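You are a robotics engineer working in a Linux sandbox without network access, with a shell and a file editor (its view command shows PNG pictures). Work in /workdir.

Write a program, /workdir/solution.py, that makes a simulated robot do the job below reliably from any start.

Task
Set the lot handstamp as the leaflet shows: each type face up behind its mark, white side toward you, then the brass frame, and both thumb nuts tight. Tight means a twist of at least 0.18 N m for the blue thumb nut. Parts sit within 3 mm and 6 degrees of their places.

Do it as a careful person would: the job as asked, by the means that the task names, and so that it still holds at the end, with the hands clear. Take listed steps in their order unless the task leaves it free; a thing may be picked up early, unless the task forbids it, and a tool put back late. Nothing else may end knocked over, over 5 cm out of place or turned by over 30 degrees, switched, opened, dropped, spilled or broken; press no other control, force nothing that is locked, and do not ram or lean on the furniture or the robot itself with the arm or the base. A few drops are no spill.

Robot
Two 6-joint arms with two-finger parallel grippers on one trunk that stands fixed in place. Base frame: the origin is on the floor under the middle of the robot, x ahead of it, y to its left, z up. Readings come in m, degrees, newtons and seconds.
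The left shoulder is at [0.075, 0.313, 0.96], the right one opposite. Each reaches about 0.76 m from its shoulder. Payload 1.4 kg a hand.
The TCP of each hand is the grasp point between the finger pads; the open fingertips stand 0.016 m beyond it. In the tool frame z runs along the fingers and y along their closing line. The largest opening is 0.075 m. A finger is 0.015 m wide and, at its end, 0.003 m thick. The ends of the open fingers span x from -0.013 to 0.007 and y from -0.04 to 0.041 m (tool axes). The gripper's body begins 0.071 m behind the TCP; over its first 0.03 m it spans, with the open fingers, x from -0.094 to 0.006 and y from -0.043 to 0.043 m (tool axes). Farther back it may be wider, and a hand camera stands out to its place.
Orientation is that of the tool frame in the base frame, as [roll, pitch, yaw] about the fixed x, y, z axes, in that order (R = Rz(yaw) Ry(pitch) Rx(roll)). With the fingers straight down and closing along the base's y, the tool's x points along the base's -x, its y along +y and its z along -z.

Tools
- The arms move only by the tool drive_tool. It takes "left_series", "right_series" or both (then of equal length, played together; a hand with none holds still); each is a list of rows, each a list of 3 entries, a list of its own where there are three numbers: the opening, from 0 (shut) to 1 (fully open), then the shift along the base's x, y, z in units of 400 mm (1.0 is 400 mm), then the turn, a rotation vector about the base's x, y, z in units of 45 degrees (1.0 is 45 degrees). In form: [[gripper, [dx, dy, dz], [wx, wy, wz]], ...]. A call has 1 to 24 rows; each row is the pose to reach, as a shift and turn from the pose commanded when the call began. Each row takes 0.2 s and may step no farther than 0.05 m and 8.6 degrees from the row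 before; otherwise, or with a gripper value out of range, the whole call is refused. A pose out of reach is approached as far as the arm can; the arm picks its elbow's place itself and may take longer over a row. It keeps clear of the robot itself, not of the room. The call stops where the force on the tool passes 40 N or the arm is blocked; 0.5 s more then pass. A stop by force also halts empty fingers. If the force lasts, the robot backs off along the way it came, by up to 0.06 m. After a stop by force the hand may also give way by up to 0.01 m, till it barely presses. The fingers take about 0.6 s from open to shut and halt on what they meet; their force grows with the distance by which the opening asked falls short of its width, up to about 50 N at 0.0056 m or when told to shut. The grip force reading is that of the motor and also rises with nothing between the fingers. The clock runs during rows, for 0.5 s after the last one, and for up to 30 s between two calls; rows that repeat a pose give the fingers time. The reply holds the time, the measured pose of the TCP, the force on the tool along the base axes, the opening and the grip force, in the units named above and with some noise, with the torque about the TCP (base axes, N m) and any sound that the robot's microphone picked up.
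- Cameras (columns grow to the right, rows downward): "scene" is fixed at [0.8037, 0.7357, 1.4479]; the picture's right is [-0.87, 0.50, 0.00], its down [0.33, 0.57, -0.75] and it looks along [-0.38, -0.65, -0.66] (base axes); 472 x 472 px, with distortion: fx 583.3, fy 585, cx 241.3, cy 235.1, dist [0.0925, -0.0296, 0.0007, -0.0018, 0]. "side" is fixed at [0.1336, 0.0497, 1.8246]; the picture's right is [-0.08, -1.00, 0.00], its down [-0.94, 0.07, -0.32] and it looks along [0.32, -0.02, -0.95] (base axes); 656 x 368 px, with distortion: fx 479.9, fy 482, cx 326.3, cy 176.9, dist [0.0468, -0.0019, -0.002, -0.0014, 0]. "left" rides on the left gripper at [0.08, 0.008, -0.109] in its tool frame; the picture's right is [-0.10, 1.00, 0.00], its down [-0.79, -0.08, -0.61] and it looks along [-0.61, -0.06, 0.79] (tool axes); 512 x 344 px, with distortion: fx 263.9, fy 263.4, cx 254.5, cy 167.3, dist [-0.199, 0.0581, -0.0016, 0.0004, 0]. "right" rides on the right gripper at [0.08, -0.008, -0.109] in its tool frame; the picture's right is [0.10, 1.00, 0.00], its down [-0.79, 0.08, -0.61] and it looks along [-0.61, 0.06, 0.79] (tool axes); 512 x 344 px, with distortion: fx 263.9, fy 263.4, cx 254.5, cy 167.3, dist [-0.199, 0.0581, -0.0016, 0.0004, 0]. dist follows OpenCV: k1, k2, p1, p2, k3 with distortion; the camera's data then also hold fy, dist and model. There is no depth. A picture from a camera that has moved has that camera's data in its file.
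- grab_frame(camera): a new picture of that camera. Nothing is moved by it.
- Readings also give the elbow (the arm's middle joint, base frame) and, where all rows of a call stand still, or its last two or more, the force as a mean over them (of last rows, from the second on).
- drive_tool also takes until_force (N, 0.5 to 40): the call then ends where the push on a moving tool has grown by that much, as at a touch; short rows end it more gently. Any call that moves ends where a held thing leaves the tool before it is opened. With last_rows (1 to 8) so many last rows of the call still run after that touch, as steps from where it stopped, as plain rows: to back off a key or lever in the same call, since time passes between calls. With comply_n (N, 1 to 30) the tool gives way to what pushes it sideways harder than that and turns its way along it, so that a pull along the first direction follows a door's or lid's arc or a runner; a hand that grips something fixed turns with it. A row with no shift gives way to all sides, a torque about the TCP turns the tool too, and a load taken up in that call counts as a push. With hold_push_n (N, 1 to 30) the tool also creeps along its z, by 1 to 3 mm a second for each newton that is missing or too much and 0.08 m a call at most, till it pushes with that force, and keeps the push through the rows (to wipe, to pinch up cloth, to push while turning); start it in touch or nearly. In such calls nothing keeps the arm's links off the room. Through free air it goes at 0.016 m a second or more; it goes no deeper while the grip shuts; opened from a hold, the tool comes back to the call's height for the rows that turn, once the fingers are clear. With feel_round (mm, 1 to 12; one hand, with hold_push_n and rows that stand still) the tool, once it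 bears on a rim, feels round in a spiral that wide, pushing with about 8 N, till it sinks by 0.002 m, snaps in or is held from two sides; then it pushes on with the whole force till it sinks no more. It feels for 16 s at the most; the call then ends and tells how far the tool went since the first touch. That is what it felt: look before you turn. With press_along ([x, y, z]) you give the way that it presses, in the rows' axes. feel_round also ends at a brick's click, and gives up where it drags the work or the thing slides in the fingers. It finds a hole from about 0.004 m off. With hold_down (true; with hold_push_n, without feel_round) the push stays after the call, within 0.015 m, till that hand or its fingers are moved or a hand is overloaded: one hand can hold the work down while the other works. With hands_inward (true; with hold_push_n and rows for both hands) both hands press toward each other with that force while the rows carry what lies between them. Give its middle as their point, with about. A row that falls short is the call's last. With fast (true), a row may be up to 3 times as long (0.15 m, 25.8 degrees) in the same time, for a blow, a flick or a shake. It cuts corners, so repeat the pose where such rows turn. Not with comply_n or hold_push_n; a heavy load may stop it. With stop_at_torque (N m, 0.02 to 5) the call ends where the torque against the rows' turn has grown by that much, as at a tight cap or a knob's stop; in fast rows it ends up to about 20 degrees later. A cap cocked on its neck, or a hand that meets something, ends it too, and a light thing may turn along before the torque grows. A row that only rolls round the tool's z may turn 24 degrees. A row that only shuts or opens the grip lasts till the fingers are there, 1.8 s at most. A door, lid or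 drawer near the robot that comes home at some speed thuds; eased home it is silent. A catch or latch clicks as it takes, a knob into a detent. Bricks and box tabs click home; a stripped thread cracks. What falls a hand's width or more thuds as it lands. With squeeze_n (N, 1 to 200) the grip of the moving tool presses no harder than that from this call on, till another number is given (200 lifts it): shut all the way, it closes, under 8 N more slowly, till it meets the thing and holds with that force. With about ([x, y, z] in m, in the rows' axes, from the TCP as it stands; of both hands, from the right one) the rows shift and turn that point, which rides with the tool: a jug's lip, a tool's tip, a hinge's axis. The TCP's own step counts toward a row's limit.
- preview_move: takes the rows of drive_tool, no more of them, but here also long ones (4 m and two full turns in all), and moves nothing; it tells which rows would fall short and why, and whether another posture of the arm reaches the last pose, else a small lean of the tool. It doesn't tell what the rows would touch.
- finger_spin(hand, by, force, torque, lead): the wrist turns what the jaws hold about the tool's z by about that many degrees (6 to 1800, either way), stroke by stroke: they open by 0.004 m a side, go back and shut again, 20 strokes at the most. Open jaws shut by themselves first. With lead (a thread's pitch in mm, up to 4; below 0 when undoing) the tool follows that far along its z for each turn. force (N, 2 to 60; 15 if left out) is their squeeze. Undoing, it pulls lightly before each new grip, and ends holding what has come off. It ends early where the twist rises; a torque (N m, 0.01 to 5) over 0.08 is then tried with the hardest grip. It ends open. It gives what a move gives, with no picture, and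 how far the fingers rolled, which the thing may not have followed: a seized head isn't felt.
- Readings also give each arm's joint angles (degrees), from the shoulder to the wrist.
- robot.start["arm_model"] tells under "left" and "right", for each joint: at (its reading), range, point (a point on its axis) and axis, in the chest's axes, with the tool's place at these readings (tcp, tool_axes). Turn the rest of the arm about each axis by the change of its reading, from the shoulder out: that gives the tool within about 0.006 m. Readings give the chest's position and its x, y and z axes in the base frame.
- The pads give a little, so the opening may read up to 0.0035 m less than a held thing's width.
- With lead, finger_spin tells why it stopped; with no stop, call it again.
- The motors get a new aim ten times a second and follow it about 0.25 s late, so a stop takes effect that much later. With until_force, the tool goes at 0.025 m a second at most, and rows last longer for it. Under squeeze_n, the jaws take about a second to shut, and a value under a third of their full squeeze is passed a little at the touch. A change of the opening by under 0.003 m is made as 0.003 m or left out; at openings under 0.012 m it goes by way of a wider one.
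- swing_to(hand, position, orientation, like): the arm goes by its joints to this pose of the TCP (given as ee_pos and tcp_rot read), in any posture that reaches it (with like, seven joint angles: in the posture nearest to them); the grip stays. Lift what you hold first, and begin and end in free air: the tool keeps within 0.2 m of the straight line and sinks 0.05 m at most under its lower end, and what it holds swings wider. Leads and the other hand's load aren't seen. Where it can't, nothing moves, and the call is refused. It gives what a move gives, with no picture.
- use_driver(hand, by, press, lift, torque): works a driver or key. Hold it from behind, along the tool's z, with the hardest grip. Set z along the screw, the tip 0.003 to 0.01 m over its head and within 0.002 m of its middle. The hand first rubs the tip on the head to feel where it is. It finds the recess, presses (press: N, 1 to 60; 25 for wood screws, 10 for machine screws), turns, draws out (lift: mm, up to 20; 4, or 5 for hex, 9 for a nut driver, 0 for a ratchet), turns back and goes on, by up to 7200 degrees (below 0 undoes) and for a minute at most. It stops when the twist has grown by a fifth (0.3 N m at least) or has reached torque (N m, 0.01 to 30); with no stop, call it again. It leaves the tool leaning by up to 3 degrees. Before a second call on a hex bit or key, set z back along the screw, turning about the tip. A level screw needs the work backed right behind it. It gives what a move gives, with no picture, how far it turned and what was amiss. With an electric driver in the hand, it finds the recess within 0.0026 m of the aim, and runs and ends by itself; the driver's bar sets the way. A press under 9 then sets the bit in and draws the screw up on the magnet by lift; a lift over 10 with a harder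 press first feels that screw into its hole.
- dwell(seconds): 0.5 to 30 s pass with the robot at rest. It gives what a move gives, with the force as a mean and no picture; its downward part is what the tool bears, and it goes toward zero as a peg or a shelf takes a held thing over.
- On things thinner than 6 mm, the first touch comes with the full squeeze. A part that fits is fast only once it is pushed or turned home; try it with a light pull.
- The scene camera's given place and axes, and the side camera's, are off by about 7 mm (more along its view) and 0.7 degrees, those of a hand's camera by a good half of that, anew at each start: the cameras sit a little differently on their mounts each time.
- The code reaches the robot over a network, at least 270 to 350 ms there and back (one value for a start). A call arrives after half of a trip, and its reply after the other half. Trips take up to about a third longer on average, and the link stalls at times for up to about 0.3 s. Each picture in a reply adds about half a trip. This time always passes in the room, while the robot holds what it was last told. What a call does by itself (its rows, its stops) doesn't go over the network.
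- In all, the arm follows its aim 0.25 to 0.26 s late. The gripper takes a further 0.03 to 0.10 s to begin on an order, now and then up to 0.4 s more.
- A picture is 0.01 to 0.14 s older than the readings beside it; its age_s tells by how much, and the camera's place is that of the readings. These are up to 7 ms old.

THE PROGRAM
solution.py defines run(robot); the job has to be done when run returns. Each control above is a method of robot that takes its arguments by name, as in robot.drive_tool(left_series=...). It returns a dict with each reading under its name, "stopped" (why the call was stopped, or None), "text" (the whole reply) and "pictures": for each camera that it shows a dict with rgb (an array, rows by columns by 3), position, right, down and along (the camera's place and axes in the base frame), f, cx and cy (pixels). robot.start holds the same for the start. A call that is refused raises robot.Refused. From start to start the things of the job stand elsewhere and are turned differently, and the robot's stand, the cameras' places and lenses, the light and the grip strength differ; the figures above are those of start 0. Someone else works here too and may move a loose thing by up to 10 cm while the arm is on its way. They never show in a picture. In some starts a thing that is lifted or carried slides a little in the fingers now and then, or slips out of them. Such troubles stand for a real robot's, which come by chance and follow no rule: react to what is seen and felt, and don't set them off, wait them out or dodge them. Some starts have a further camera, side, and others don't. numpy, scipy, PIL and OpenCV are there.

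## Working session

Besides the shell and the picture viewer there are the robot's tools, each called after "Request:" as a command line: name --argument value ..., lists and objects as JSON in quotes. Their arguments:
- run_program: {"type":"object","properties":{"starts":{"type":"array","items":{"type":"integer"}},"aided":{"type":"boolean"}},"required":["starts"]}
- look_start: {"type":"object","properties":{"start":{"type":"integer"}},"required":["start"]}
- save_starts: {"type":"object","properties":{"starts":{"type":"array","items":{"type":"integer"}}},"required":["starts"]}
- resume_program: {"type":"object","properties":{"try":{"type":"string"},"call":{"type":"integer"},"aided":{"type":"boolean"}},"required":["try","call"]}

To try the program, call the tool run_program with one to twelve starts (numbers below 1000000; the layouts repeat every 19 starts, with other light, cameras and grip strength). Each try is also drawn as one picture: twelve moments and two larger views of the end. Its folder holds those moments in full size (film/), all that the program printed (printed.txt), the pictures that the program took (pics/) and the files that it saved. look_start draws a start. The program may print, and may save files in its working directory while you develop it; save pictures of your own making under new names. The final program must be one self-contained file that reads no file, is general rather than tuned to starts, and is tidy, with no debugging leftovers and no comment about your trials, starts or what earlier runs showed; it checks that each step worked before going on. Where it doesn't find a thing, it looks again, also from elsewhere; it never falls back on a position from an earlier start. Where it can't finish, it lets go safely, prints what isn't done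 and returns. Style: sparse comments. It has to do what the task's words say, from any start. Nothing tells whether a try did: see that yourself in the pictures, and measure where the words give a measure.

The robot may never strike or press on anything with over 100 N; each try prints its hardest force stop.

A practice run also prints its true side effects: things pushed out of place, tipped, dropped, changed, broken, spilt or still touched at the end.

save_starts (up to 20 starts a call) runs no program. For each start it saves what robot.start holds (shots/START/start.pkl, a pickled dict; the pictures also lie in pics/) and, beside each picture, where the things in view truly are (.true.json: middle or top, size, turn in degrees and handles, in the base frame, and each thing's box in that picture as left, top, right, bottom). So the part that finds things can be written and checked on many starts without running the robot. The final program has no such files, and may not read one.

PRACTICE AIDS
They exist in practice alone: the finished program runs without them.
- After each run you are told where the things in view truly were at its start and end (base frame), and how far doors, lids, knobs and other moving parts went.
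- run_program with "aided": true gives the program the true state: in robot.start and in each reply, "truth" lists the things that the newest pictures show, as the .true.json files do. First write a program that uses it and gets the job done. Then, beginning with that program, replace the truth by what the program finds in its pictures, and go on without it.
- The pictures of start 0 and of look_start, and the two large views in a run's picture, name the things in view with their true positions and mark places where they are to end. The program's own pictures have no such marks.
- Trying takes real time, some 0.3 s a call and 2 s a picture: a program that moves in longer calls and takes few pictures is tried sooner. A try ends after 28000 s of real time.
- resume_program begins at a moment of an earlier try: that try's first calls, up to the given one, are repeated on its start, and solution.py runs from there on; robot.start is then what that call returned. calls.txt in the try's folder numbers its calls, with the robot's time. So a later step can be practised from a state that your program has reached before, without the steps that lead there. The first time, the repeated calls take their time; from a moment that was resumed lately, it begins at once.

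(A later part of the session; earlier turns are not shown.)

```bash
cd /workdir; cat src/c_vision.py src/c_vision2.py
```

```text
# ------------------------------------------------------------------ vision

CONTRAST = np.array([[1 / 3, 1 / 3, 1 / 3], [2.5, 0, -2.5], [-2, 4, -2]])


class View:
    """A picture of a hand camera, with that camera's pose T."""

    def __init__(self, picture, T):
        self.T = T
        self.rgb = np.asarray(picture['rgb'])
        self.smooth = cv2.GaussianBlur(self.rgb.astype(np.float32), (0, 0), 0.5)
        self.focal = np.array([picture['f'], picture.get('fy', picture['f'])], float)
        self.centre = np.array([picture['cx'], picture['cy']], float)
        self.dist = np.array(picture.get('dist', np.zeros(5)), float)
        self.hidden = np.zeros(self.rgb.shape[:2], np.uint8)

    @property
    def place(self):
        return self.T[:3, 3]

    def project(self, points):
        p = (points - self.place) @ self.T[:3, :3]
        xy = p[..., :2] / np.maximum(p[..., 2:], 1)
        xy = xy / np.maximum(norm(xy, axis=-1, keepdims=True) / 3, 1)
        x, y = xy[..., 0], xy[..., 1]
        k1, k2, p1, p2, k3 = self.dist
        r = x * x + y * y
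        g = 1 + r * (k1 + r * (k2 + r * k3))
        return np.stack([x * g + 2 * p1 * x * y + p2 * (r + 2 * x * x),
                         y * g + 2 * p2 * x * y + p1 * (r + 2 * y * y)], -1) * self.focal + self.centre

    def rays(self, pixels):
        flat = ((np.asarray(pixels, float) - self.centre) / self.focal).reshape(-1, 1, 2)
        xy = cv2.undistortPointsIter(flat, np.eye(3), self.dist, None, None, (3, 30, 1e-9))[:, 0]
        return unit(np.c_[xy, np.ones(len(xy))]) @ self.T[:3, :3].T

    def on_level(self, pixels, z):
        rays = self.rays(pixels)
        return self.place + rays * ((z - self.place[2]) / np.minimum(rays[:, 2], -1e-3))[:, None]

    def shows(self, points, margin=4):
        uv = np.round(self.project(points)).astype(int)
        size = np.array(self.hidden.shape[::-1])
        inside = ((uv >= margin) & (uv < size - margin)).all(-1)
        uv = np.clip(uv, 0, size - 1)
        ahead = (points - self.place) @ self.T[:3, 2] > 30
        return inside & ahead & (self.hidden[uv[..., 1], uv[..., 0]] == 0)

    def hide_hand(self, tool, opening):
        fingers = finger_points(opening, np.linspace(16.5, -71, 22), 6)
        palm = np.array(list(itertools.product(np.linspace(-94, 6, 9), np.linspace(-60, 60, 9), (-64, -100))))
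        near = [fingers[(fingers[:, 1] * s > 0) & (np.abs(fingers[:, 2] - z) < 6.5)]
                for s in (-1, 1) for z in np.arange(12, -70, -7)]
        for points in near + [palm]:
            hull = cv2.convexHull(np.round(self.project(carried(tool, points))).astype(np.int32))
            cv2.fillConvexPoly(self.hidden, hull, 1)
        self.hidden = cv2.dilate(self.hidden, np.ones((5, 5), np.uint8))

    def sample(self, uv, image=None):
        uv = uv.astype(np.float32)
        return cv2.remap(self.smooth if image is None else image, uv[..., 0], uv[..., 1], cv2.INTER_CUBIC,
                         borderMode=cv2.BORDER_REPLICATE)

    def across(self, points, tangents):
        """Pixels of edge points, the edges' normals there, and pixels moved per mm."""
        uv = self.project(points)
        motion = np.stack([self.project(points + 0.01 * axis) - uv for axis in np.eye(3)], 1) / 0.01
        along = unit(np.einsum('nk,nkj->nj', tangents, motion))
        normal = np.c_[-along[:, 1], along[:, 0]]
        return uv, normal, np.einsum('nkj,nj->nk', motion, normal)

    def seek(self, uv, normal, expected, shiny, reach):
        """Offsets along the normals to edges of the expected contrast, and their weights."""
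        steps = np.arange(-reach - 2, reach + 2.01, 0.5)
        line = uv[:, None] + steps[None, :, None] * normal[:, None]
        side = np.c_[normal[:, 1], -normal[:, 0]][:, None]
        profile = sum(self.sample(line + k * side) for k in (-1, 0, 1)) / 3
        logs = np.log(np.maximum(profile, 0) + 8)
        found = (logs[:, 6:] - logs[:, :-6]) @ CONTRAST.T
        alike = (unit(found) * unit(expected)[:, None]).sum(2) > 0.4
        same_hue = (unit(found[..., 1:]) * unit(expected[:, 1:])[:, None]).sum(2) > 0.6
        good = (norm(found, axis=2) > 0.12) & (alike | (shiny != 0)[:, None] & same_hue | (shiny[:, None] * found[..., 0] > 0.7))
        slope = norm(profile[:, 4:-2] - profile[:, 2:-4], axis=2)
        before, here, after = slope[:, :-2], slope[:, 1:-1], slope[:, 2:]
        peak = (here >= before) & (here > after) & (here > 4) & good[:, 1:-1]
        offset = steps[4:-4] + 0.25 * (after - before) / np.maximum(2 * here - before - after, 1e-6)
        merit = np.minimum(here / (slope.max(1, keepdims=True) + 1e-6), 0.6)
        merit = np.where(peak, merit * np.exp(-0.85 * np.minimum((offset / reach) ** 2, 9)), 0)
        each, best = np.arange(len(uv)), merit.argmax(1)
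        weight = (merit[each, best] > 0) * np.minimum(here[each, best] / 25, 1)
        offset = np.where(weight > 0, offset[each, best], reach)
        middle = len(steps) // 2
        self.lit = profile[:, middle - 4:middle + 5].max((1, 2)) > 32
        return offset, weight


class Edges:
    """Points on those edges of some bodies that should show in a view."""

    def __init__(self, view, bodies, spacing=3.0, only=None):
        self.bodies = bodies
        wanted = np.array([only is None or body in only for body in bodies])
        scene = Boxes([b for body in bodies for b in body.looks.placed(body.T)])
        owner = np.repeat(np.arange(len(bodies)), [12 * len(body.looks) for body in bodies])
        ends = carried(scene.T, scene.half[:, None] * CORNERS)[:, BOX_EDGES].reshape(-1, 2, 3)
        start, span = ends[:, 0], ends[:, 1] - ends[:, 0]
        length = norm(span, axis=1)
        nearest = np.clip(((view.place - start) * span).sum(1) / length ** 2, 0, 1)
        distance = norm(start + span * nearest[:, None] - view.place, axis=1)
        count = np.minimum(length / distance * view.focal[0] / (spacing * (1 + (length > 30))), 70).astype(int)
        count *= wanted[owner] & ~np.isin(scene.material, [TABLE_TOP, UNSURE]).repeat(12)
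        edge = np.repeat(np.arange(len(count)), count)
        part = (np.arange(len(edge)) - np.repeat(np.cumsum(count) - count, count) + 0.5) / count[edge]
        points, tangents, owner = start[edge] + span[edge] * part[:, None], unit(span[edge]), owner[edge]
        for i in np.flatnonzero(wanted):
            printed = bodies[i].print_edges
            points = np.vstack([points, carried(bodies[i].T, printed[:, 0])])
            tangents = np.vstack([tangents, printed[:, 1] @ bodies[i].T[:3, :3].T])
            owner = np.r_[owner, np.full(len(printed), i)]
        some = np.flatnonzero(view.shows(points))
        sight = points[some] - view.place
        some = some[scene.cast(view.place, unit(sight))[0] > norm(sight, axis=1) - 0.4]
        rays = unit(points[some] - view.place)
        aside = unit(np.cross(rays, tangents[some]))
        colours, kinds = [], []
        for pixels in (-1.3, -0.15, 0.15, 1.3):
            reach, first, normal = scene.cast(view.place, rays + aside * pixels / view.focal[0])
            colours.append(LOG_COLOURS[scene.material[first], (normal[:, 2] < 0.7).astype(int)])
            kinds.append(np.where(np.isfinite(reach), scene.material[first], UNSURE))
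        colours, kinds = np.array(colours), np.array(kinds)
        expected = (colours[3] - colours[0]) @ CONTRAST.T
        expected[some >= len(edge)] = X
        keep = ((kinds[0] == kinds[1]) & (kinds[2] == kinds[3]) & (kinds != UNSURE).all(0)
                & (norm(colours[0] - colours[1], axis=1) < 0.6) & (norm(colours[2] - colours[3], axis=1) < 0.6)
                & (norm(expected, axis=1) > 0.45))
        some = some[keep]
        self.owner, self.expected = owner[some], expected[keep]
        self.shiny = (np.dot((-1, 0, 0, 1), kinds == METAL) * (kinds != BLACK).all(0))[keep]
        self.slack = (1 + (kinds == RED).any(0))[keep]
        back = inv(np.array([body.T for body in bodies]))[self.owner]
        self.points = carried(back, points[some, None])[:, 0]
        self.tangents = (back[:, :3, :3] @ tangents[some, :, None])[..., 0]

    def __len__(self):
        return len(self.owner)

    def measure(self, view, poses, reach):
        """Offsets, weights, points, and each offset's change per mm that its point moves."""
        T = poses[self.owner]
        points = carried(T, self.points[:, None])[:, 0]
        uv, normal, rate = view.across(points, (T[:, :3, :3] @ self.tangents[..., None])[..., 0])
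        return *view.seek(uv, normal, self.expected, self.shiny, reach), points, rate


EDGE_WEIGHT = 2.5


def share_of(fits, lit, rate):
    """How many edge points could be judged, and the share that fit in the worse direction."""
    judged = fits | lit
    tells = unit(rate[:, :2]) ** 2
    return judged.sum(), ((fits @ tells + 2 * fits.sum() / max(judged.sum(), 1)) / (judged @ tells + 2)).min()


def align(view, edges, expected, doubt, reaches):
    """Moves the camera alone onto the edges; gives the share of them that fit."""
    poses = np.array([body.T for body in edges.bodies])
    for reach in reaches:
        offset, weight, points, rate = edges.measure(view, poses, reach)
        weight = EDGE_WEIGHT * weight / (1 + (offset / (0.3 * reach)) ** 2) * min(1, (3 / reach) ** 2)
        J = -np.c_[rate, np.cross(points - view.place, rate)]
        view.T = nudged(view.T, solve(J.T @ (J * weight[:, None]) + inv(doubt),
                                      J.T @ (weight * offset) + solve(doubt, gap(expected, view.T))))
    return share_of(np.abs(offset) < edges.slack, view.lit, rate)[1]


def adjust(view, edges, expected, doubt, reaches):
    """Fits camera and bodies together.

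    Gives the camera's doubt and, for each body in view, its pose, its doubt, how
    many of its edge points were tried and the share that fit.
    """
    seen = np.unique(edges.owner)
    poses = np.array([body.T for body in edges.bodies])
    column = 6 + 6 * np.searchsorted(seen, edges.owner)[:, None] + np.arange(6)
    held = np.array([body.holder is not None for body in edges.bodies])
    before, first = poses.copy(), view.T.copy()
    for reach in reaches:
        offset, weight, points, rate = edges.measure(view, poses, reach)
        weight = EDGE_WEIGHT * weight / (1 + (offset / (0.3 * reach)) ** 2) * min(1, (3 / reach) ** 2)
        J = np.zeros((len(edges), 6 + 6 * len(seen)))
        J[:, :6] = -np.c_[rate, np.cross(points - view.place, rate)] * ~held[edges.owner, None]
        own = np.c_[rate, np.cross(points - poses[edges.owner, :3, 3], rate)]
        np.put_along_axis(J, column, own, 1)
        H, g = J.T @ (J * weight[:, None]), J.T @ (weight * offset)
        ride = view.T @ inv(first)
        priors = [(doubt, gap(expected, view.T))]
        priors += [(edges.bodies[i].doubt, gap(ride @ before[i] if held[i] else before[i], poses[i])) for i in seen]
        for k, (prior, pull) in enumerate(priors):
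            part = slice(6 * k, 6 * k + 6)
            H[part, part] += inv(prior)
            g[part] += solve(prior, pull)
        step = solve(H, g).reshape(-1, 6)
        ride = nudged(view.T, step[0]) @ inv(view.T)
        view.T = ride @ view.T
        for i, own_step in zip(seen, step[1:]):
            poses[i] = nudged(poses[i], own_step)
            if held[i]:
                poses[i] = ride @ poses[i]
    C = inv(H)
    fits = np.abs(offset) < edges.slack
    found = {edges.bodies[i]: (poses[i], C[6 * k:6 * k + 6, 6 * k:6 * k + 6],
                               *share_of(*(a[edges.owner == i] for a in (fits, view.lit, rate))))
             for k, i in enumerate(seen, 1)}
    return C[:6, :6], found


def learn_marks(view, block):
    """Edge points of the marks printed along the slot, each with its tangent."""
    x, y = np.meshgrid(np.arange(-20.5, -14, 1.5), np.arange(-55, 55, 0.1), indexing='ij')
    points = np.stack([x, y, np.full_like(x, BLOCK_TOP)], -1)
    placed = carried(block.T, points)
    shade = np.log(np.maximum(view.sample(view.project(placed)).mean(-1), 1))
    slope = np.roll(shade, -4, 1) - np.roll(shade, 4, 1)
    steep = cv2.GaussianBlur(np.abs(slope), (9, 1), 0)
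    peak = (steep >= cv2.dilate(steep, np.ones((1, 11)))) & (steep > 0.2) & view.shows(placed) & (np.abs(y) < 54)
    return np.stack([points[peak], -np.sign(slope[peak])[:, None] * X], 1)


def fit_mount(shots, mount, mirror, rng):
    """Finds the camera's true place on the hand from the outlines of the fingers."""
    doubt = spread((3.5, 2.5, 4.5), 0.25)

    def outline(opening):
        points, tangents = [], []
        for corners, s in zip(FINGER_OUTLINES, (-mirror, mirror)):
            corners = corners * (1, s, 1) + (0, s * opening / 2, 0)
            for a, b, n in zip(corners, corners[1:], (24, 14, 2, 5, 24)):
                points.append(a + (b - a) * (np.arange(n)[:, None] + 1.5) / (n + 2))
                tangents.append(np.tile(unit(b - a) * s, (n, 1)))
        return np.vstack(points), np.vstack(tangents)

    def refine(T, reaches):
        for reach in reaches:
            H, g, score = inv(doubt), solve(doubt, gap(mount, T)), 0
            for view, opening in shots:
                view.T = T
                points, tangents = outline(opening)
                uv, normal, rate = view.across(points, tangents)
                brighter = np.tile(CONTRAST @ (1, 0.95, 0.8), (len(uv), 1))
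                offset, weight = view.seek(uv, normal, brighter, np.zeros(len(uv)), reach)
                weight = weight / (1 + (offset / (0.3 * reach)) ** 2) * (uv[:, 1] < 250)
                J = -np.c_[rate, np.cross(points - view.place, rate)]
                H, g = H + 4 * J.T @ (J * weight[:, None]), g + 4 * J.T @ (weight * offset)
                score += weight.mean() / len(shots)
            T = nudged(T, solve(H, g))
        return score, T

    tries = [refine(shifted(mount, rng.normal(0, (3, 2, 4))), (8, 5, 3, 2)) for _ in range(25)]
    return refine(max(tries, key=lambda t: t[0])[1], (2, 2))


# ----------------------------------------------------------------- finding

def camera_pose(picture):
    axes = np.transpose([picture[k] for k in ('right', 'down', 'along')])
    return pose(np.array(picture['position']) * 1000, Rotation.from_matrix(axes).as_matrix())


def red_spots(view, distance, most):
    """Pixels of the small red patches that may be type faces about that far away."""
    r, g, b = np.moveaxis(np.log(view.smooth + 10), -1, 0)
    scale = view.focal[0] / distance
    red = cv2.GaussianBlur(r - g - 0.35 * np.maximum(g - b, 0), (0, 0), max(3 * scale, 1))
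    size = int(12 * scale) * 2 + 1
    rise = cv2.morphologyEx(red, cv2.MORPH_TOPHAT, np.ones((2 * size + 1,) * 2))
    peak = (rise >= cv2.dilate(rise, np.ones((size, size)))) & (rise > 0.1) & (view.hidden == 0)
    rows, columns = np.nonzero(peak & (red > np.median(red) + 0.08))
    return np.c_[columns, rows][np.argsort(-rise[rows, columns])[:most]].astype(float)


def find_board(view, level=750):
    """How many rack places a picture shows filled, and the work frame that this gives."""
    pixels = red_spots(view, (view.place[2] - level) / max(-view.T[2, 2], 0.4), 50)
    if len(pixels) < 4:
        return 0, None
    spots = (view.on_level(pixels, level) - view.place)[:, :2] @ (1, 1j)
    places = RACK_PLACES @ (1, 1j)
    a, b = np.nonzero(np.triu(np.abs(places - places[:, None]) > 80))
    scale = (spots - spots[:, None])[..., None] / (places[b] - places[a])
    i, k, pair = np.nonzero((np.abs(np.abs(scale) - 1) < 0.15) & (np.abs(np.angle(scale)) < 30 * DEG))
    if not len(i):
        return 0, None
    guesses = spots[i, None] + scale[i, k, pair][:, None] * (places - places[a[pair], None])
    misses = np.abs(guesses[..., None] - spots)
    best = np.maximum(1 - (misses.min(2) / 14) ** 2, 0).sum(1).argmax()
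    filled = misses[best].min(1) < 10
    scale, middle = np.polyfit(places[filled], spots[misses[best].argmin(1)[filled]], 1)
    origin = view.place + np.array([middle.real, middle.imag, level - view.place[2]]) / abs(scale) - FACE * Z
    both_sides = np.ptp(RACK_PLACES[filled, 1]) > 300
    return filled.sum() * (1 if both_sides else 0.6), yawed(origin, np.angle(scale) / DEG)


def camera_guesses(view, doubt, marks, most=8):
    """Camera poses that put some expected type faces onto red patches."""
    expected, spots, guesses = view.T, red_spots(view, 250, 20), []
    marks = marks[view.shows(marks, -60)]
    if not len(spots) or not len(marks):
        return []
    uv = view.project(marks)
    rates = []
    for step in np.diag([0.1] * 3 + [1e-3] * 3):
        view.T = nudged(expected, step)
        rates.append((view.project(marks) - uv) / step.sum())
    view.T, J = expected, np.stack(rates, -1)
    for first in itertools.product(range(len(marks)), range(len(spots))):
        step, C, merit, pair, free = np.zeros(6), doubt, 0, first, np.ones((len(marks), len(spots)), bool)
        while True:
            miss = spots - (uv + J @ step)[:, None]
            S = inv(J @ C @ np.swapaxes(J, 1, 2) + 9 * np.eye(2))
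            surprise = np.where(free, np.einsum('mni,mij,mnj->mn', miss, S, miss), np.inf)
            m, n = pair or np.unravel_index(surprise.argmin(), surprise.shape)
            if surprise[m, n] > 14:
                break
            gain = C @ J[m].T @ S[m]
            step, C, merit = step + gain @ miss[m, n], C - gain @ J[m] @ C, merit + 14 - surprise[m, n]
            pair, free[m], free[:, n] = None, False, False
        if merit:
            guesses.append((-round(merit, 1), len(guesses), nudged(expected, step)))
    return [T for _, _, T in sorted({g[0]: g for g in guesses}.values())[:most]]


def board_tint(view, bodies):
    """The logarithms of the lit board's colour in a camera."""
    scene = Boxes([b for body in bodies for b in body.looks.placed(body.T)])
    rows, columns = (8 * index for index in np.nonzero(view.hidden[::8, ::8] == 0))
    reach, first, normal = scene.cast(view.place, view.rays(np.c_[columns, rows]))
    on_board = np.isfinite(reach) & (scene.material[first] == MATERIALS.index('board')) & (normal[:, 2] > 0.7)
    logs = np.log(view.smooth[rows[on_board], columns[on_board]] + 10)
    return np.median(logs[logs.mean(1) >= np.median(logs.mean(1))], 0)


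def paints(view, tint):
    """How much each pixel looks like each material of the parts, from -1 to 1."""
    r, g, b = np.moveaxis(np.log(view.smooth + 10) - tint, -1, 0)
    level = (r + g + b) / 3
    around = cv2.morphologyEx(level, cv2.MORPH_CLOSE, np.ones((61, 61)))
    red = (r - g - 0.35 * np.maximum(g - b, 0) - 0.25) / 0.15
    blue, brass = (b - g - 0.42) / 0.15, (g - b - 0.5) / 0.1
    no_shadow = (cv2.GaussianBlur(b - r, (0, 0), 1.5) + 0.03) / 0.12
    black = np.minimum.reduce([(-0.9 - level) / 0.3, (around - level - 0.5) / 0.2, -blue, no_shadow, np.ones_like(r)])
    white = np.minimum((level + 1.1) / 0.3, (b - g - 0.03) / 0.06)
    maps = {'type': black, 'label': white, 'red': red, 'unsure': np.maximum(red, black / 2), 'nut': blue,
            'hole': blue, 'brass': brass}
    return np.clip([maps.get(material, 0 * r) for material in MATERIALS], -1, 1)


def likeness(view, paint, body, poses):
    """For each pose, the pixels that speak for a body there less those against, and all that it covers."""
    points, normals, materials = body.skin
    placed = carried(poses, points)
    sight = view.place - placed
    facing = (normals @ np.swapaxes(poses[:, :3, :3], 1, 2) * sight).sum(-1)
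    pixels = np.maximum(facing, 0) / norm(sight, axis=-1) ** 3 * view.focal[0] ** 2 * view.shows(placed, 1)
    uv = np.clip(np.round(view.project(placed)).astype(int), 0, np.array(paint.shape[:0:-1]) - 1)
    return (pixels * paint[materials, uv[..., 1], uv[..., 0]]).sum(1), pixels.sum(1)


def fit_shape(view, paint, body, seeds, attitude, sizes, rng):
    """Seeks the pose `seed @ attitude` that is most like the picture, by steps in the seed's own axes."""
    poses = np.array(seeds)
    for shrink in (1, 1, 0.6, 0.35, 0.2, 0.1, 0):
        support, covered = likeness(view, paint, body, poses @ attitude)
        k = support.argmax()
        steps = np.vstack([np.zeros(6), rng.normal(0, shrink, (60, 6)) * sizes])
        poses = poses[k] @ np.array([nudged(np.eye(4), step) for step in steps])
    return support[k], support[k] / (covered[k] + 1), poses[0] @ attitude


def patches(mask, least):
    """The middle pixels of a mask's patches, the largest first."""
    joined = cv2.morphologyEx(mask.astype(np.uint8), cv2.MORPH_CLOSE, np.ones((3, 3)))
    stats = cv2.connectedComponentsWithStats(joined)[2][1:]
    return [s[:2] + (s[2:4] - 1) / 2 for s in sorted(stats, key=lambda s: -s[4]) if s[4] >= least]


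@functools.cache
def face_patterns(blur):
    patterns = []
    for strokes in GLYPHS.values():
        canvas = np.zeros((241, 241), np.uint8)
        cv2.polylines(canvas, [np.round(np.array(s) * 10 + 120).astype(np.int32) for s in strokes], False, 255, 20)
        patterns.append(cv2.GaussianBlur(canvas.astype(np.float32), (0, 0), blur * 10)[44:197:4, 56:185:4].copy())
    return patterns


class Face:
    """What the top of an upright type near a place reads as, its white side included."""

    YAWS = np.arange(0, 360, 4)
    NAMES = np.array(['type ' + glyph for glyph in GLYPHS])
    GRID = 0.4 * np.moveaxis(np.mgrid[-29:30, -26:27, :1][..., 0], 0, -1)

    def __init__(self, view, place):
        red = view.smooth[..., 0] - view.smooth[..., 1]
        patterns = face_patterns(round(0.3 + 0.7 * norm(place - view.place) / view.focal[0], 1))
        self.turns = np.array([yawed(place, yaw) for yaw in self.YAWS])
        self.maps = np.array([[cv2.matchTemplate(patch, pattern, cv2.TM_CCOEFF_NORMED) for pattern in patterns]
                              for patch in (view.sample(view.project(carried(T, self.GRID)), red) for T in self.turns)])
        self.fits = self.maps.max((2, 3))
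        self.fits += 0.05 * self.white_sides(view, self.best()[2][:3, 3])[:, None]
        self.name, self.fit, self.T = self.best()

    def best(self, allowed=True):
        """The name, fit and pose of the type that fits best."""
        k, g = np.unravel_index(np.where(allowed, self.fits, -1).argmax(), self.fits.shape)
        shift = 0.4 * (np.array(np.unravel_index(self.maps[k, g].argmax(), self.maps.shape[2:])) - 10)
        return str(self.NAMES[g]), self.maps[k, g].max(), self.turns[k] @ pose((*shift, -FACE))

    def like(self, name, T, degrees):
        return (self.NAMES == name) & (np.abs((self.YAWS - yaw_of(T) + 180) % 360 - 180) < degrees)[:, None]

    def lead(self, name, T):
        """By how much a type of a name, turned as in a pose, fits better than any other."""
        return self.fits[self.like(name, T, 9)].max(initial=0) - self.fits[~self.like(name, T, 40)].max()

    def white_sides(self, view, foot):
        """For each yaw, from -1 to 1, how well the flank toward the camera agrees with it."""
        turns = np.array([yawed(foot, yaw) for yaw in self.YAWS])
        flank = carried(turns, np.array(list(itertools.product([-8], range(-4, 5, 2), range(10, 31, 2))), float))
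        shade = np.log(view.sample(view.project(flank)).mean(-1).clip(0) + 10).reshape(len(turns), 5, -1)
        contrast = np.percentile(shade[..., 5:], 70, (1, 2)) - np.percentile(shade[..., :3], 30, (1, 2))
        facing = -turns[:, :3, 0] @ unit(view.place - foot - 25 * Z)
        white = np.clip((contrast - 0.6) / 0.3, -1, 1) * np.clip(5 * facing - 1, 0, 1) * view.shows(flank).all(1)
        return white - np.roll(white, len(white) // 2)
```

```bash
cd /workdir; cat src/e_plan.py src/f_bench.py
```

```text
# ---------------------------------------------------------------- planning

def grip_pose(tip, yaw, tilt, lean=0):
    """The tool with the middle of its fingertips at `tip`, tilted about its closing line."""
    R = turn(Y * -lean * DEG) @ turn(Z * yaw * DEG) @ turn(Y * -tilt * DEG) @ DOWN
    return pose(np.asarray(tip, float) - 16 * R[:, 2], R)


def nut_grip(yaw, tilt):
    return grip_pose(turn(Z * yaw * DEG) @ (4 * np.tan(tilt * DEG) - 3, 0, 3 + 0.06 * abs(tilt)), yaw, tilt)


class Grip:
    """A way to hold a thing: the tool in its frame, also as it is set down, its width and a cost."""

    def __init__(self, tool, width, cost, seats=True, down=None):
        self.tool, self.width, self.cost, self.seats = tool, width, cost, seats
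        self.down = tool if down is None else down
        self.opening = width + (10 if width > 30 else 14)


@functools.cache
def grips_for(kind):
    grips = []
    if kind == 'type':
        for yaw in (0, 90, 180, -90):
            along, width = turn(Z * yaw * DEG) @ X, 16 if yaw % 180 else TYPE_WIDTH
            for tilt, off in itertools.product(range(-50, 51, 10), (-4, -2, 0, 2, 4)):
                tip = along * (off + 6 * np.tan(tilt * DEG)) + Z * (20.5 + 0.04 * abs(tilt))
                grips.append(Grip(grip_pose(tip, yaw, tilt), width, (tilt / 22) ** 2 + (off / 4) ** 2, width == 16))
            # A type that lies is held askew and rights itself the last bit as it is set down.
            for tilt, side in itertools.product(range(45, 136, 5), (-1, 1)):
                tool = grip_pose(side * 0.5 * along + 21 * Z, yaw, side * tilt)
                tipped = pose(2.2 * Z, turn(np.cross(Z, along) * side * 13 * DEG))
                grips.append(Grip(tool, width, 9, False, tipped @ tool))
    elif kind == 'nut':
        for yaw, tilt in itertools.product(range(0, 360, 30), range(-40, 41, 10)):
            grips.append(Grip(nut_grip(yaw, tilt), 26, (tilt / 22) ** 2))
    else:
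        # Far away the frame is only reached with the hand leaning across it.
        for yaw, tilt, lean in itertools.product((90, -90), range(-30, 31, 10), (0, 7, 10, 13, 16, 18, 20)):
            low = 2.5 + 0.05 * abs(tilt)
            tool = grip_pose(Z * (low - 0.22 * lean), yaw, tilt, lean)
            grips.append(Grip(tool, 40, (tilt / 22) ** 2 + lean / 3, lean == 0, grip_pose(Z * low, yaw, tilt)))
    return grips


def clearance(arm, obstacles, tools, opening, load=None):
    """Least distance between the obstacles and the hand, with what it carries, at each tool pose."""
    centres, radii = hand_balls(round(opening))
    if load is not None:
        centres, radii = np.vstack([centres, load]), np.r_[radii, np.zeros(len(load))]
    least = []
    for T in tools:
        near = obstacles.around(T[:3, 3], 60 if load is None else 60 + np.ptp(load, axis=0).max() / 2)
        least.append(min((near.distance(carried(T, centres)) - radii).min(), near.distance(arm.motor_rims(T)).min() - 4))
    return np.array(least)


def reach_costs(arm, tools):
    """How near the arm's limits each tool pose lies; infinite where it can't be come down to."""
    cost = np.full(tools.shape[:-2], np.inf)
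    downward = tools[..., 2, 2] < -0.6
    if downward.any():
        room = arm.joints_for(np.array([tools[downward], shifted(tools[downward], Z * 45)]))[1].min(0)
        cost[downward] = np.where(room > 6, (np.maximum(36 - room, 0) / 11) ** 2, np.inf)
    return cost


def room_cost(arm, obstacles, tool, grip, seating=False):
    """How tightly the hand fits at a tool pose; infinite where it doesn't."""
    openings = [grip.width - 1] if seating else [grip.width, grip.opening]
    free = np.array([clearance(arm, obstacles, [tool], opening)[0] for opening in openings])
    least = 1.5 if seating and grip.width < 20 else 0.4
    return np.inf if free.min() < least else 4 * np.mean(np.maximum(1 - free / 3.75, 0) ** 2)


# ------------------------------------------------------------------- bench

class Bench:
    """The arms and all that is known of the things before them."""

    def __init__(self, robot):
        self.robot = robot
        self.rng = np.random.default_rng(0)
        self.arms = [Arm(robot, side) for side in ('left', 'right')]
        self.board, self.block = make_board(), make_block()
        self.bodies = [self.board, self.block, make_leaflet()]
        self.active = self.view = None
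        self.found, self.last_seen = {}, {}
        self.whim = 0

    def loose(self):
        return [b for b in self.bodies if b.kind != 'fixed' and b.holder is None and not b.seated]

    def obstacles(self, *without):
        return Boxes([b for body in self.bodies if body.holder is None and body not in without
                      for b in body.solid.placed(body.T)])

    def whims(self, count, size=0):
        """Random costs, so that what has failed is next tried in another way."""
        return (size + self.whim) * self.rng.random(count)

    def forget(self, body):
        self.bodies.remove(body)
        self.last_seen[body.name] = body.middle

    # Moving

    def travel(self, arm, goal, opening=None):
        """Goes to a tool pose by the shortest of a few ways that keeps clear of everything."""
        obstacles, start = self.obstacles(), arm.tool
        load = carried(arm.grip, arm.held.outline) if arm.held else None
        width = max(arm.opening, opening or 0)
        if arm.joints_for(goal)[1] < 2 or clearance(arm, obstacles, [goal], width, load)[0] < 0:
            raise Trouble('a pose is out of the %s hand\'s reach' % arm.side)
        best = -np.inf, None
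        for level, back in itertools.product((0, 110, 150), (0, 40, 80, 130)):
            ends = [shifted(T, (-0.25 * rise, 0, rise)) for T in (start, goal) for rise in [max(level - T[2, 3], 0)]]
            vias = ends + [shifted(T, (-max(back + min(T[0, 3], 0), 0), 0, 0)) for T in ends]
            q, room = arm.joints_for(np.array([vias[0], vias[2], vias[3], vias[1], goal]))
            path = arm.paced(np.vstack([arm.joints, q[(room > 3) | (np.arange(5) == 4)]]))
            tools = arm.tools_at(path)
            needed = np.minimum.reduce([np.full(len(path), 14.0)] + [
                clearance(arm, obstacles, [T], width, load)[0] - 1.5 + 0.2 * norm(tools[:, :3, 3] - T[:3, 3], axis=1)
                for T in (start, goal)])
            best = max(best, ((clearance(arm, obstacles, tools, width, load) - needed).min(), path), key=by_first)
            if best[0] >= 0:
                break
        if best[0] < -6:
            raise Trouble('no free way for the %s hand' % arm.side)
        arm.follow(best[1], opening)

    def park(self, arm):
        goal = arm.base @ pose((230, 480 * arm.mirror, 950), DOWN)
        if norm(gap(goal, arm.tool)[:3]) > 40:
            self.travel(arm, goal)

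    def use(self, arm):
        if self.active is not arm:
            self.park(self.arms[1 - self.arms.index(arm)])
            self.active = arm

    def view_from(self, target, distance, arms=None, facing=None, whim=0, spare=15, opening=FULL_OPENING):
        """Brings a hand to where a point lies some way beyond its fingertips, in its camera's sight."""
        ways = np.array(list(itertools.product(range(-120, 121, 20), range(-20, 41, 15), (1, 1.35))))
        tools = np.array([grip_pose(target, yaw, tilt) @ pose(-Z * distance * far) for yaw, tilt, far in ways])
        yaws, tilts, fars = ways.T
        taste = (yaws / 60) ** 2 if facing is None else 12 * np.sin((yaws - facing) * DEG) ** 2
        taste = taste + ((tilts - 12) / 20) ** 2 + 6 * (fars - 1) + self.whims(len(ways), whim)
        arms, obstacles = arms or self.arms, self.obstacles()
        costs = np.array([reach_costs(arm, tools) + taste + 1.5 * (arm is not self.active) for arm in arms])
        for k, i in zip(*np.unravel_index(np.argsort(costs, None)[:np.isfinite(costs).sum()], costs.shape)):
            eye = (tools[i] @ arms[k].mount)[:3, 3]
            if (clearance(arms[k], obstacles, tools[i:i + 1], opening)[0] > spare
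                    and obstacles.cast(eye, unit(target - eye)[None])[0][0] > norm(target - eye) - 45):
                self.use(arms[k])
                self.travel(arms[k], tools[i], opening)
                return arms[k]
        raise Trouble('no place to look from')

    # Seeing

    def place_camera(self, view, doubt):
        """Moves a view's camera to where the things at rest fit best; gives the share of edges that do."""
        expected = view.T
        edges = Edges(view, self.bodies, 5, [body for body in self.bodies if body.holder is None])
        if len(edges) < 30:
            return 0

        def tried(start, reaches=(8, 5, 3, 2)):
            view.T = start
            return align(view, edges, expected, doubt, reaches), view.T

        best = tried(expected)
        if best[0] < 0.7 or np.trace(doubt[:3, :3]) > 200:
            faces = np.array([carried(b.T, FACE * Z[None])[0] for b in self.bodies if b.kind == 'type'])
            view.T = expected
            best = max([best] + [tried(T) for T in camera_guesses(view, 2 * doubt, faces.reshape(-1, 3))], key=by_first)
        for k in range(60):
            if best[0] > 0.7 - 0.004 * k:
                break
            centre, size = (best[1], 0.1) if k % 2 else (expected, 1 + k / 10)
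            start = nudged(centre, self.rng.multivariate_normal(np.zeros(6), size * doubt))
            best = max(best, tried(start, (12, 8, 5, 3, 2)), key=by_first)
        view.T = best[1]
        return best[0]

    def look(self, arm):
        """Takes a picture and updates the arm's calibration and the things in view."""
        view = self.view = arm.picture()
        expected, self.found = view.T, {}
        for _ in range(2):
            view.T, doubt = expected, arm.camera_doubt()
            self.share = self.place_camera(view, doubt)
            if self.share > 0.4:
                break
            arm.distrust()
        else:
            raise Unseen('the %s camera does not make out the board' % arm.side)
        if arm.held:
            self.follow_held(arm)
        self.edges = Edges(view, self.bodies)
        camera_doubt, found = adjust(view, self.edges, expected, doubt, (5, 4, 3, 3, 2, 2))
        arm.learn(view.T, camera_doubt)
        for body, (T, body_doubt, count, share) in found.items():
            self.found[body] = count, share
            if count < 12 or share < 0.45 or body is self.board:
                continue
            if body.holder:
                arm.grip = arm.mount @ inv(view.T) @ T
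            else:
                body.T, body.doubt = T, (body_doubt + body.doubt) / 2
                body.sure |= not body.standing_type and count > 25 and share > 0.6
        arm.carry()

    def fit_alone(self, body):
        """How well one body's edges can be fitted to the last picture, and its pose then."""
        edges = Edges(self.view, [b for b in self.bodies if b is not body] + [body], only=[body])
        if len(edges) < 12:
            return 0, body.T
        T, _, count, share = adjust(self.view, edges, self.view.T, spread(0.001, 0.001), (5, 4, 3, 2, 2))[1][body]
        return share * min(count / 25, 1), T

    def follow_held(self, arm):
        """Expects the held thing as it was taken, unless the last picture shows that it has slid."""
        body, tool = arm.held, self.view.T @ inv(arm.mount)
        pads, taken = tool @ pose(10 * Z), tool @ arm.anchor

        def fitted(T, slack):
            A = lever(T[:3, 3] - pads[:3, 3]) @ np.kron(np.eye(2), pads[:3, :3])
            body.T, body.doubt = T, A @ spread((1.2 * slack, 0.3, 0.6 * slack), (0.5, 1.5 * slack, 0.5)) @ A.T
            return self.fit_alone(body)

        if fitted(taken, 1)[0] < 0.5 and self.obstacles().distance(carried(taken, body.outline)).min() > 4:
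            slides = [pads @ pose((x, 0, z), turn(Y * a * DEG)) @ inv(pads) @ taken
                      for x, z, a in itertools.product((-4, 0, 4), (0, 4), (-10, 0, 10))]
            share, slid = max((fitted(T, 2) for T in slides), key=by_first)
            taken = slid if share > 0.75 else taken
        fitted(taken, 1)
        body.T = taken
        arm.anchor = arm.grip = inv(tool) @ taken

    def in_sight(self, points, body=None, farthest=330):
        """The share of some points that the last picture shows."""
        sight = points - self.view.place
        reach = self.obstacles(body).cast(self.view.place, unit(sight))[0]
        return np.mean(self.view.shows(points) & (norm(sight, axis=1) < np.minimum(reach + 4, farthest)))

    def is_borne(self, points):
        """Whether a thing with this outline would rest on the board or beside it."""
        frames = [b for b in self.bodies if b.seated and b.kind == 'frame']
        ground = Boxes([b for body in [self.board, self.block] + frames for b in body.solid.placed(body.T)])
        tops = ground.tops(points - 5 * unit((points - points.mean(0)) * (1, 1, 0)))
        behind_leaflet = points[:, 0].mean() > 66 and points[:, 1].mean() > -80
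        return abs(tops.max() - points[:, 2].min()) < 4 and points[:, 0].mean() < 250 and not behind_leaflet

    def covered_by(self, bodies):
        """The pixels of the last picture that some bodies or the hand cover."""
        mask = self.view.hidden.copy()
        for body in bodies:
            points = carried(body.T, body.outline)
            if self.view.shows(points, 0).any():
                cv2.fillConvexPoly(mask, cv2.convexHull(np.round(self.view.project(points)).astype(np.int32)), 1)
        return cv2.dilate(mask, np.ones((7, 7), np.uint8)) > 0

    def take_stock(self, arm, fallen_types=False):
        """Looks, forgets the parts that have left their places and adds those that are new."""
        self.look(arm)
        paint, before = paints(self.view, arm.tint), list(self.bodies)
        for body in self.loose():
            if body.standing_type:
                continue
            support, covered = likeness(self.view, paint, body, body.T[None])
            count, share = self.found.get(body, (0, 1))
            shown = self.in_sight(carried(body.T, body.outline), body)
            if shown > 0.3 and (support[0] < 0.1 * covered[0] or count > 20 and share < 0.4 and not body.sure
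                                or count > 25 and share < 0.2):
                self.forget(body)
        self.read_types(paint)
        self.spot_parts(paint, 'nut', make_nut)
        self.spot_parts(paint, 'brass', make_frame)
        if fallen_types:
            self.spot_parts(paint, 'type', functools.partial(make_type, '?'))
        if any(body not in before for body in self.bodies):
            self.look(arm)

    def read_types(self, paint):
        view, red, top = self.view, paint[RED] > 0.7, CORNERS * (7, 6, 0)

        def legible(place, farthest=320, flattest=0.55):
            sight = view.place - place
            return norm(sight) < farthest and unit(sight)[2] > flattest and view.shows(place + top).all()

        standing = [b for b in self.loose() if b.standing_type]
        missing = [b for b in standing if legible(b.T[:3, 3] + FACE * Z, 300)
                   and self.in_sight(b.T[:3, 3] + FACE * Z + top, b) == 1 and self.found.get(b, (0, 0))[1] < 0.6]
        for pixel in patches(red & ~self.covered_by(b for b in self.bodies if b.seated or b.holder), 10):
            places = [view.on_level([pixel], level + FACE)[0] for level in LEVELS]
            faces = [Face(view, p) for p in places if legible(p) and self.is_borne(p + top - FACE * Z)]
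            face = max(faces, key=lambda f: f.fit - abs(f.T[2, 3]) / 1000, default=None)
            if face is None or face.fit < 0.7:
                continue
            new, close = make_type(face.name[-1], face.T), legible(face.T[:3, 3] + FACE * Z, 260, 0.65)
            body = min(standing, key=lambda b: norm((b.T - face.T)[:2, 3]), default=None)
            away = norm((body.T - face.T)[:2, 3]) if body else np.inf
            if away < 11:
                missing = [b for b in missing if b is not body]
                lead = face.lead(body.name, body.T)
                if away < 3 and lead > -0.04 * body.sure or body.sure and not close:
                    body.sure |= close and lead > 0.04
                    continue
                standing.remove(body)
                self.forget(body)
            elif likeness(view, paint, new, new.T[None])[0][0] < 0 and self.fit_alone(new)[0] < 0.6:
                continue
            new.sure = close and face.lead(face.name, face.T) > 0.04
            for twin in self.loose():
                twin.sure &= twin.name != new.name
            self.bodies.append(new)
        for body in missing:
            self.forget(body)

    def spot_parts(self, paint, material, make):
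        """Adds parts that lie flat, from patches of their colour that nothing known accounts for."""
        view, sample = self.view, make(pose())
        known = [b for b in self.bodies if b.kind == sample.kind or b.kind != 'fixed' and material == 'type']
        mask = (paint[MATERIALS.index(material)] > 0.3) & ~self.covered_by(known)
        size = np.ptp(sample.outline, axis=0).max()
        for pixel in patches(cv2.erode(mask.astype(np.uint8), np.ones((3, 3))), 60)[:5]:
            fits = []
            for level, attitude in itertools.product(LEVELS, sample.attitudes()):
                place = view.on_level([pixel], level + 7)[0] - 7 * Z
                seeds = [yawed(place, yaw) for yaw in range(0, 360, 15)]
                seeds = [T for T in seeds if self.is_borne(carried(T @ attitude, sample.outline))]
                if seeds and norm(place - view.place) < 380:
                    sizes = np.array([3, size / 12, 0, 0, 0, 8 * DEG])
                    fits.append(fit_shape(view, paint, sample, seeds, attitude, sizes, self.rng))
            best = 0.5, None
            for _, purity, T in sorted(fits, key=by_first, reverse=True)[:4]:
                points = carried(T, sample.outline)
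                if (purity > 0.4 and self.is_borne(points) and self.in_sight(points, farthest=400) > 0.5
                        and self.obstacles(self.board, self.block).distance(points).min() > -3):
                    best = max(best, self.fit_alone(make(T)), key=by_first)
            if best[1] is not None:
                self.bodies.append(make(best[1]))

    def find(self, name, near=np.zeros(3)):
        """The loose part of a name, or else a fallen type that may be it; looks for it as far as needed."""
        grid = np.array(list(itertools.product((-120, -10), range(-290, 291, 145), [15])) + [(120, -160, 15), (120, -290, 15)])
        last = self.last_seen.get(name)
        places = sorted(grid, key=lambda p: norm(p - (near if last is None else last)))
        places = ([] if last is None else [np.r_[last[:2], 15]]) + places + places
        kin, visited = name.split()[0], []

        def visits(body):
            return sum(norm(body.middle - place) < 15 for place in visited)

        for _ in range(70):
            parts = [b for b in self.loose() if b.name.startswith(kin)]
            parts.sort(key=lambda b: (b.name != name, norm(b.middle - near)))
            for body in parts:
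                if body.sure and body.name in (name, UNREAD):
                    return body
            body = next((b for b in parts if not b.sure and visits(b) < 3), None)
            if not body and not places:
                break
            with contextlib.suppress(Trouble):
                if body:
                    visited.append(body.middle)
                    arm = self.view_from(body.middle, 110 if body.kind == 'frame' else 55, whim=4 * (visits(body) - 1),
                                         facing=yaw_of(body.T) if body.standing_type else None)
                else:
                    arm = self.view_from(places.pop(0), 90, whim=4 * (len(places) < len(grid)))
                self.take_stock(arm, kin == 'type' and not (body and body.standing_type))
        raise Trouble('the %s was not found' % name)

    # Getting to know the place

    def find_work(self):
        """Places the work frame roughly, from the red type faces in their racks."""
        pictures = self.robot.start['pictures']
        for attempt in range(4):
            finds = {name: find_board(View(p, camera_pose(p))) for name, p in pictures.items()}
            good = [T for name, (filled, T) in finds.items()
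                    if filled >= 7 and (attempt or name not in ('left', 'right'))]
            if good:
                origin = nudged(good[0], np.mean([gap(T, good[0]) for T in good], 0))
                for arm in self.arms:
                    arm.base = inv(origin)
                return
            for arm in self.arms[:attempt]:
                arm.slide(grip_pose((300, (300 - 40 * attempt) * arm.mirror, 1020), -20 * arm.mirror, 0))
            pictures = {name: self.robot.grab_frame(camera=name)['pictures'][name] for name in pictures}
        raise Trouble('the stamp board was not found')

    def calibrate(self, arm, target):
        """Fits a hand's camera to its fingers, and the arm to the board."""
        mount = arm.mount
        for whim in (0, 3, 6, 9):
            self.view_from(target, 150, [arm], whim=whim, spare=40, opening=30)
            shots = [(arm.picture(), arm.opening)]
            arm.set_opening(FULL_OPENING)
            score, arm.mount = fit_mount(shots + [(arm.picture(), arm.opening)], mount, arm.mirror, self.rng)
            if score > 0.45 - 0.04 * whim:
                with contextlib.suppress(Unseen):
                    self.look(arm)
                    arm.tint = board_tint(self.view, self.bodies)
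                    return
        raise Trouble('the %s camera does not make out the board' % arm.side)

    def survey(self):
        self.find_work()
        self.bodies += [make_type('?', pose((*place, 0))) for place in RACK_PLACES]
        for arm in self.arms:
            rack = np.r_[RACK_PLACES[RACK_PLACES[:, 1] * arm.mirror > 0].mean(0), FACE]
            self.calibrate(arm, rack - 30 * arm.mirror * Y)
            self.take_stock(self.view_from(rack, 70, [arm]))
        self.find(FRAME, np.array([120, -200, 15]))
        for whim in (0, 3, 6):
            arm = self.view_from(BLOCK_TOP * Z, 60, whim=whim)
            self.look(arm)
            self.look(arm)
            if self.found.get(self.block, (0, 0))[1] > 0.7:
                self.block.print_edges = learn_marks(self.view, self.block)
                return
        raise Trouble('the block was not made out')
```

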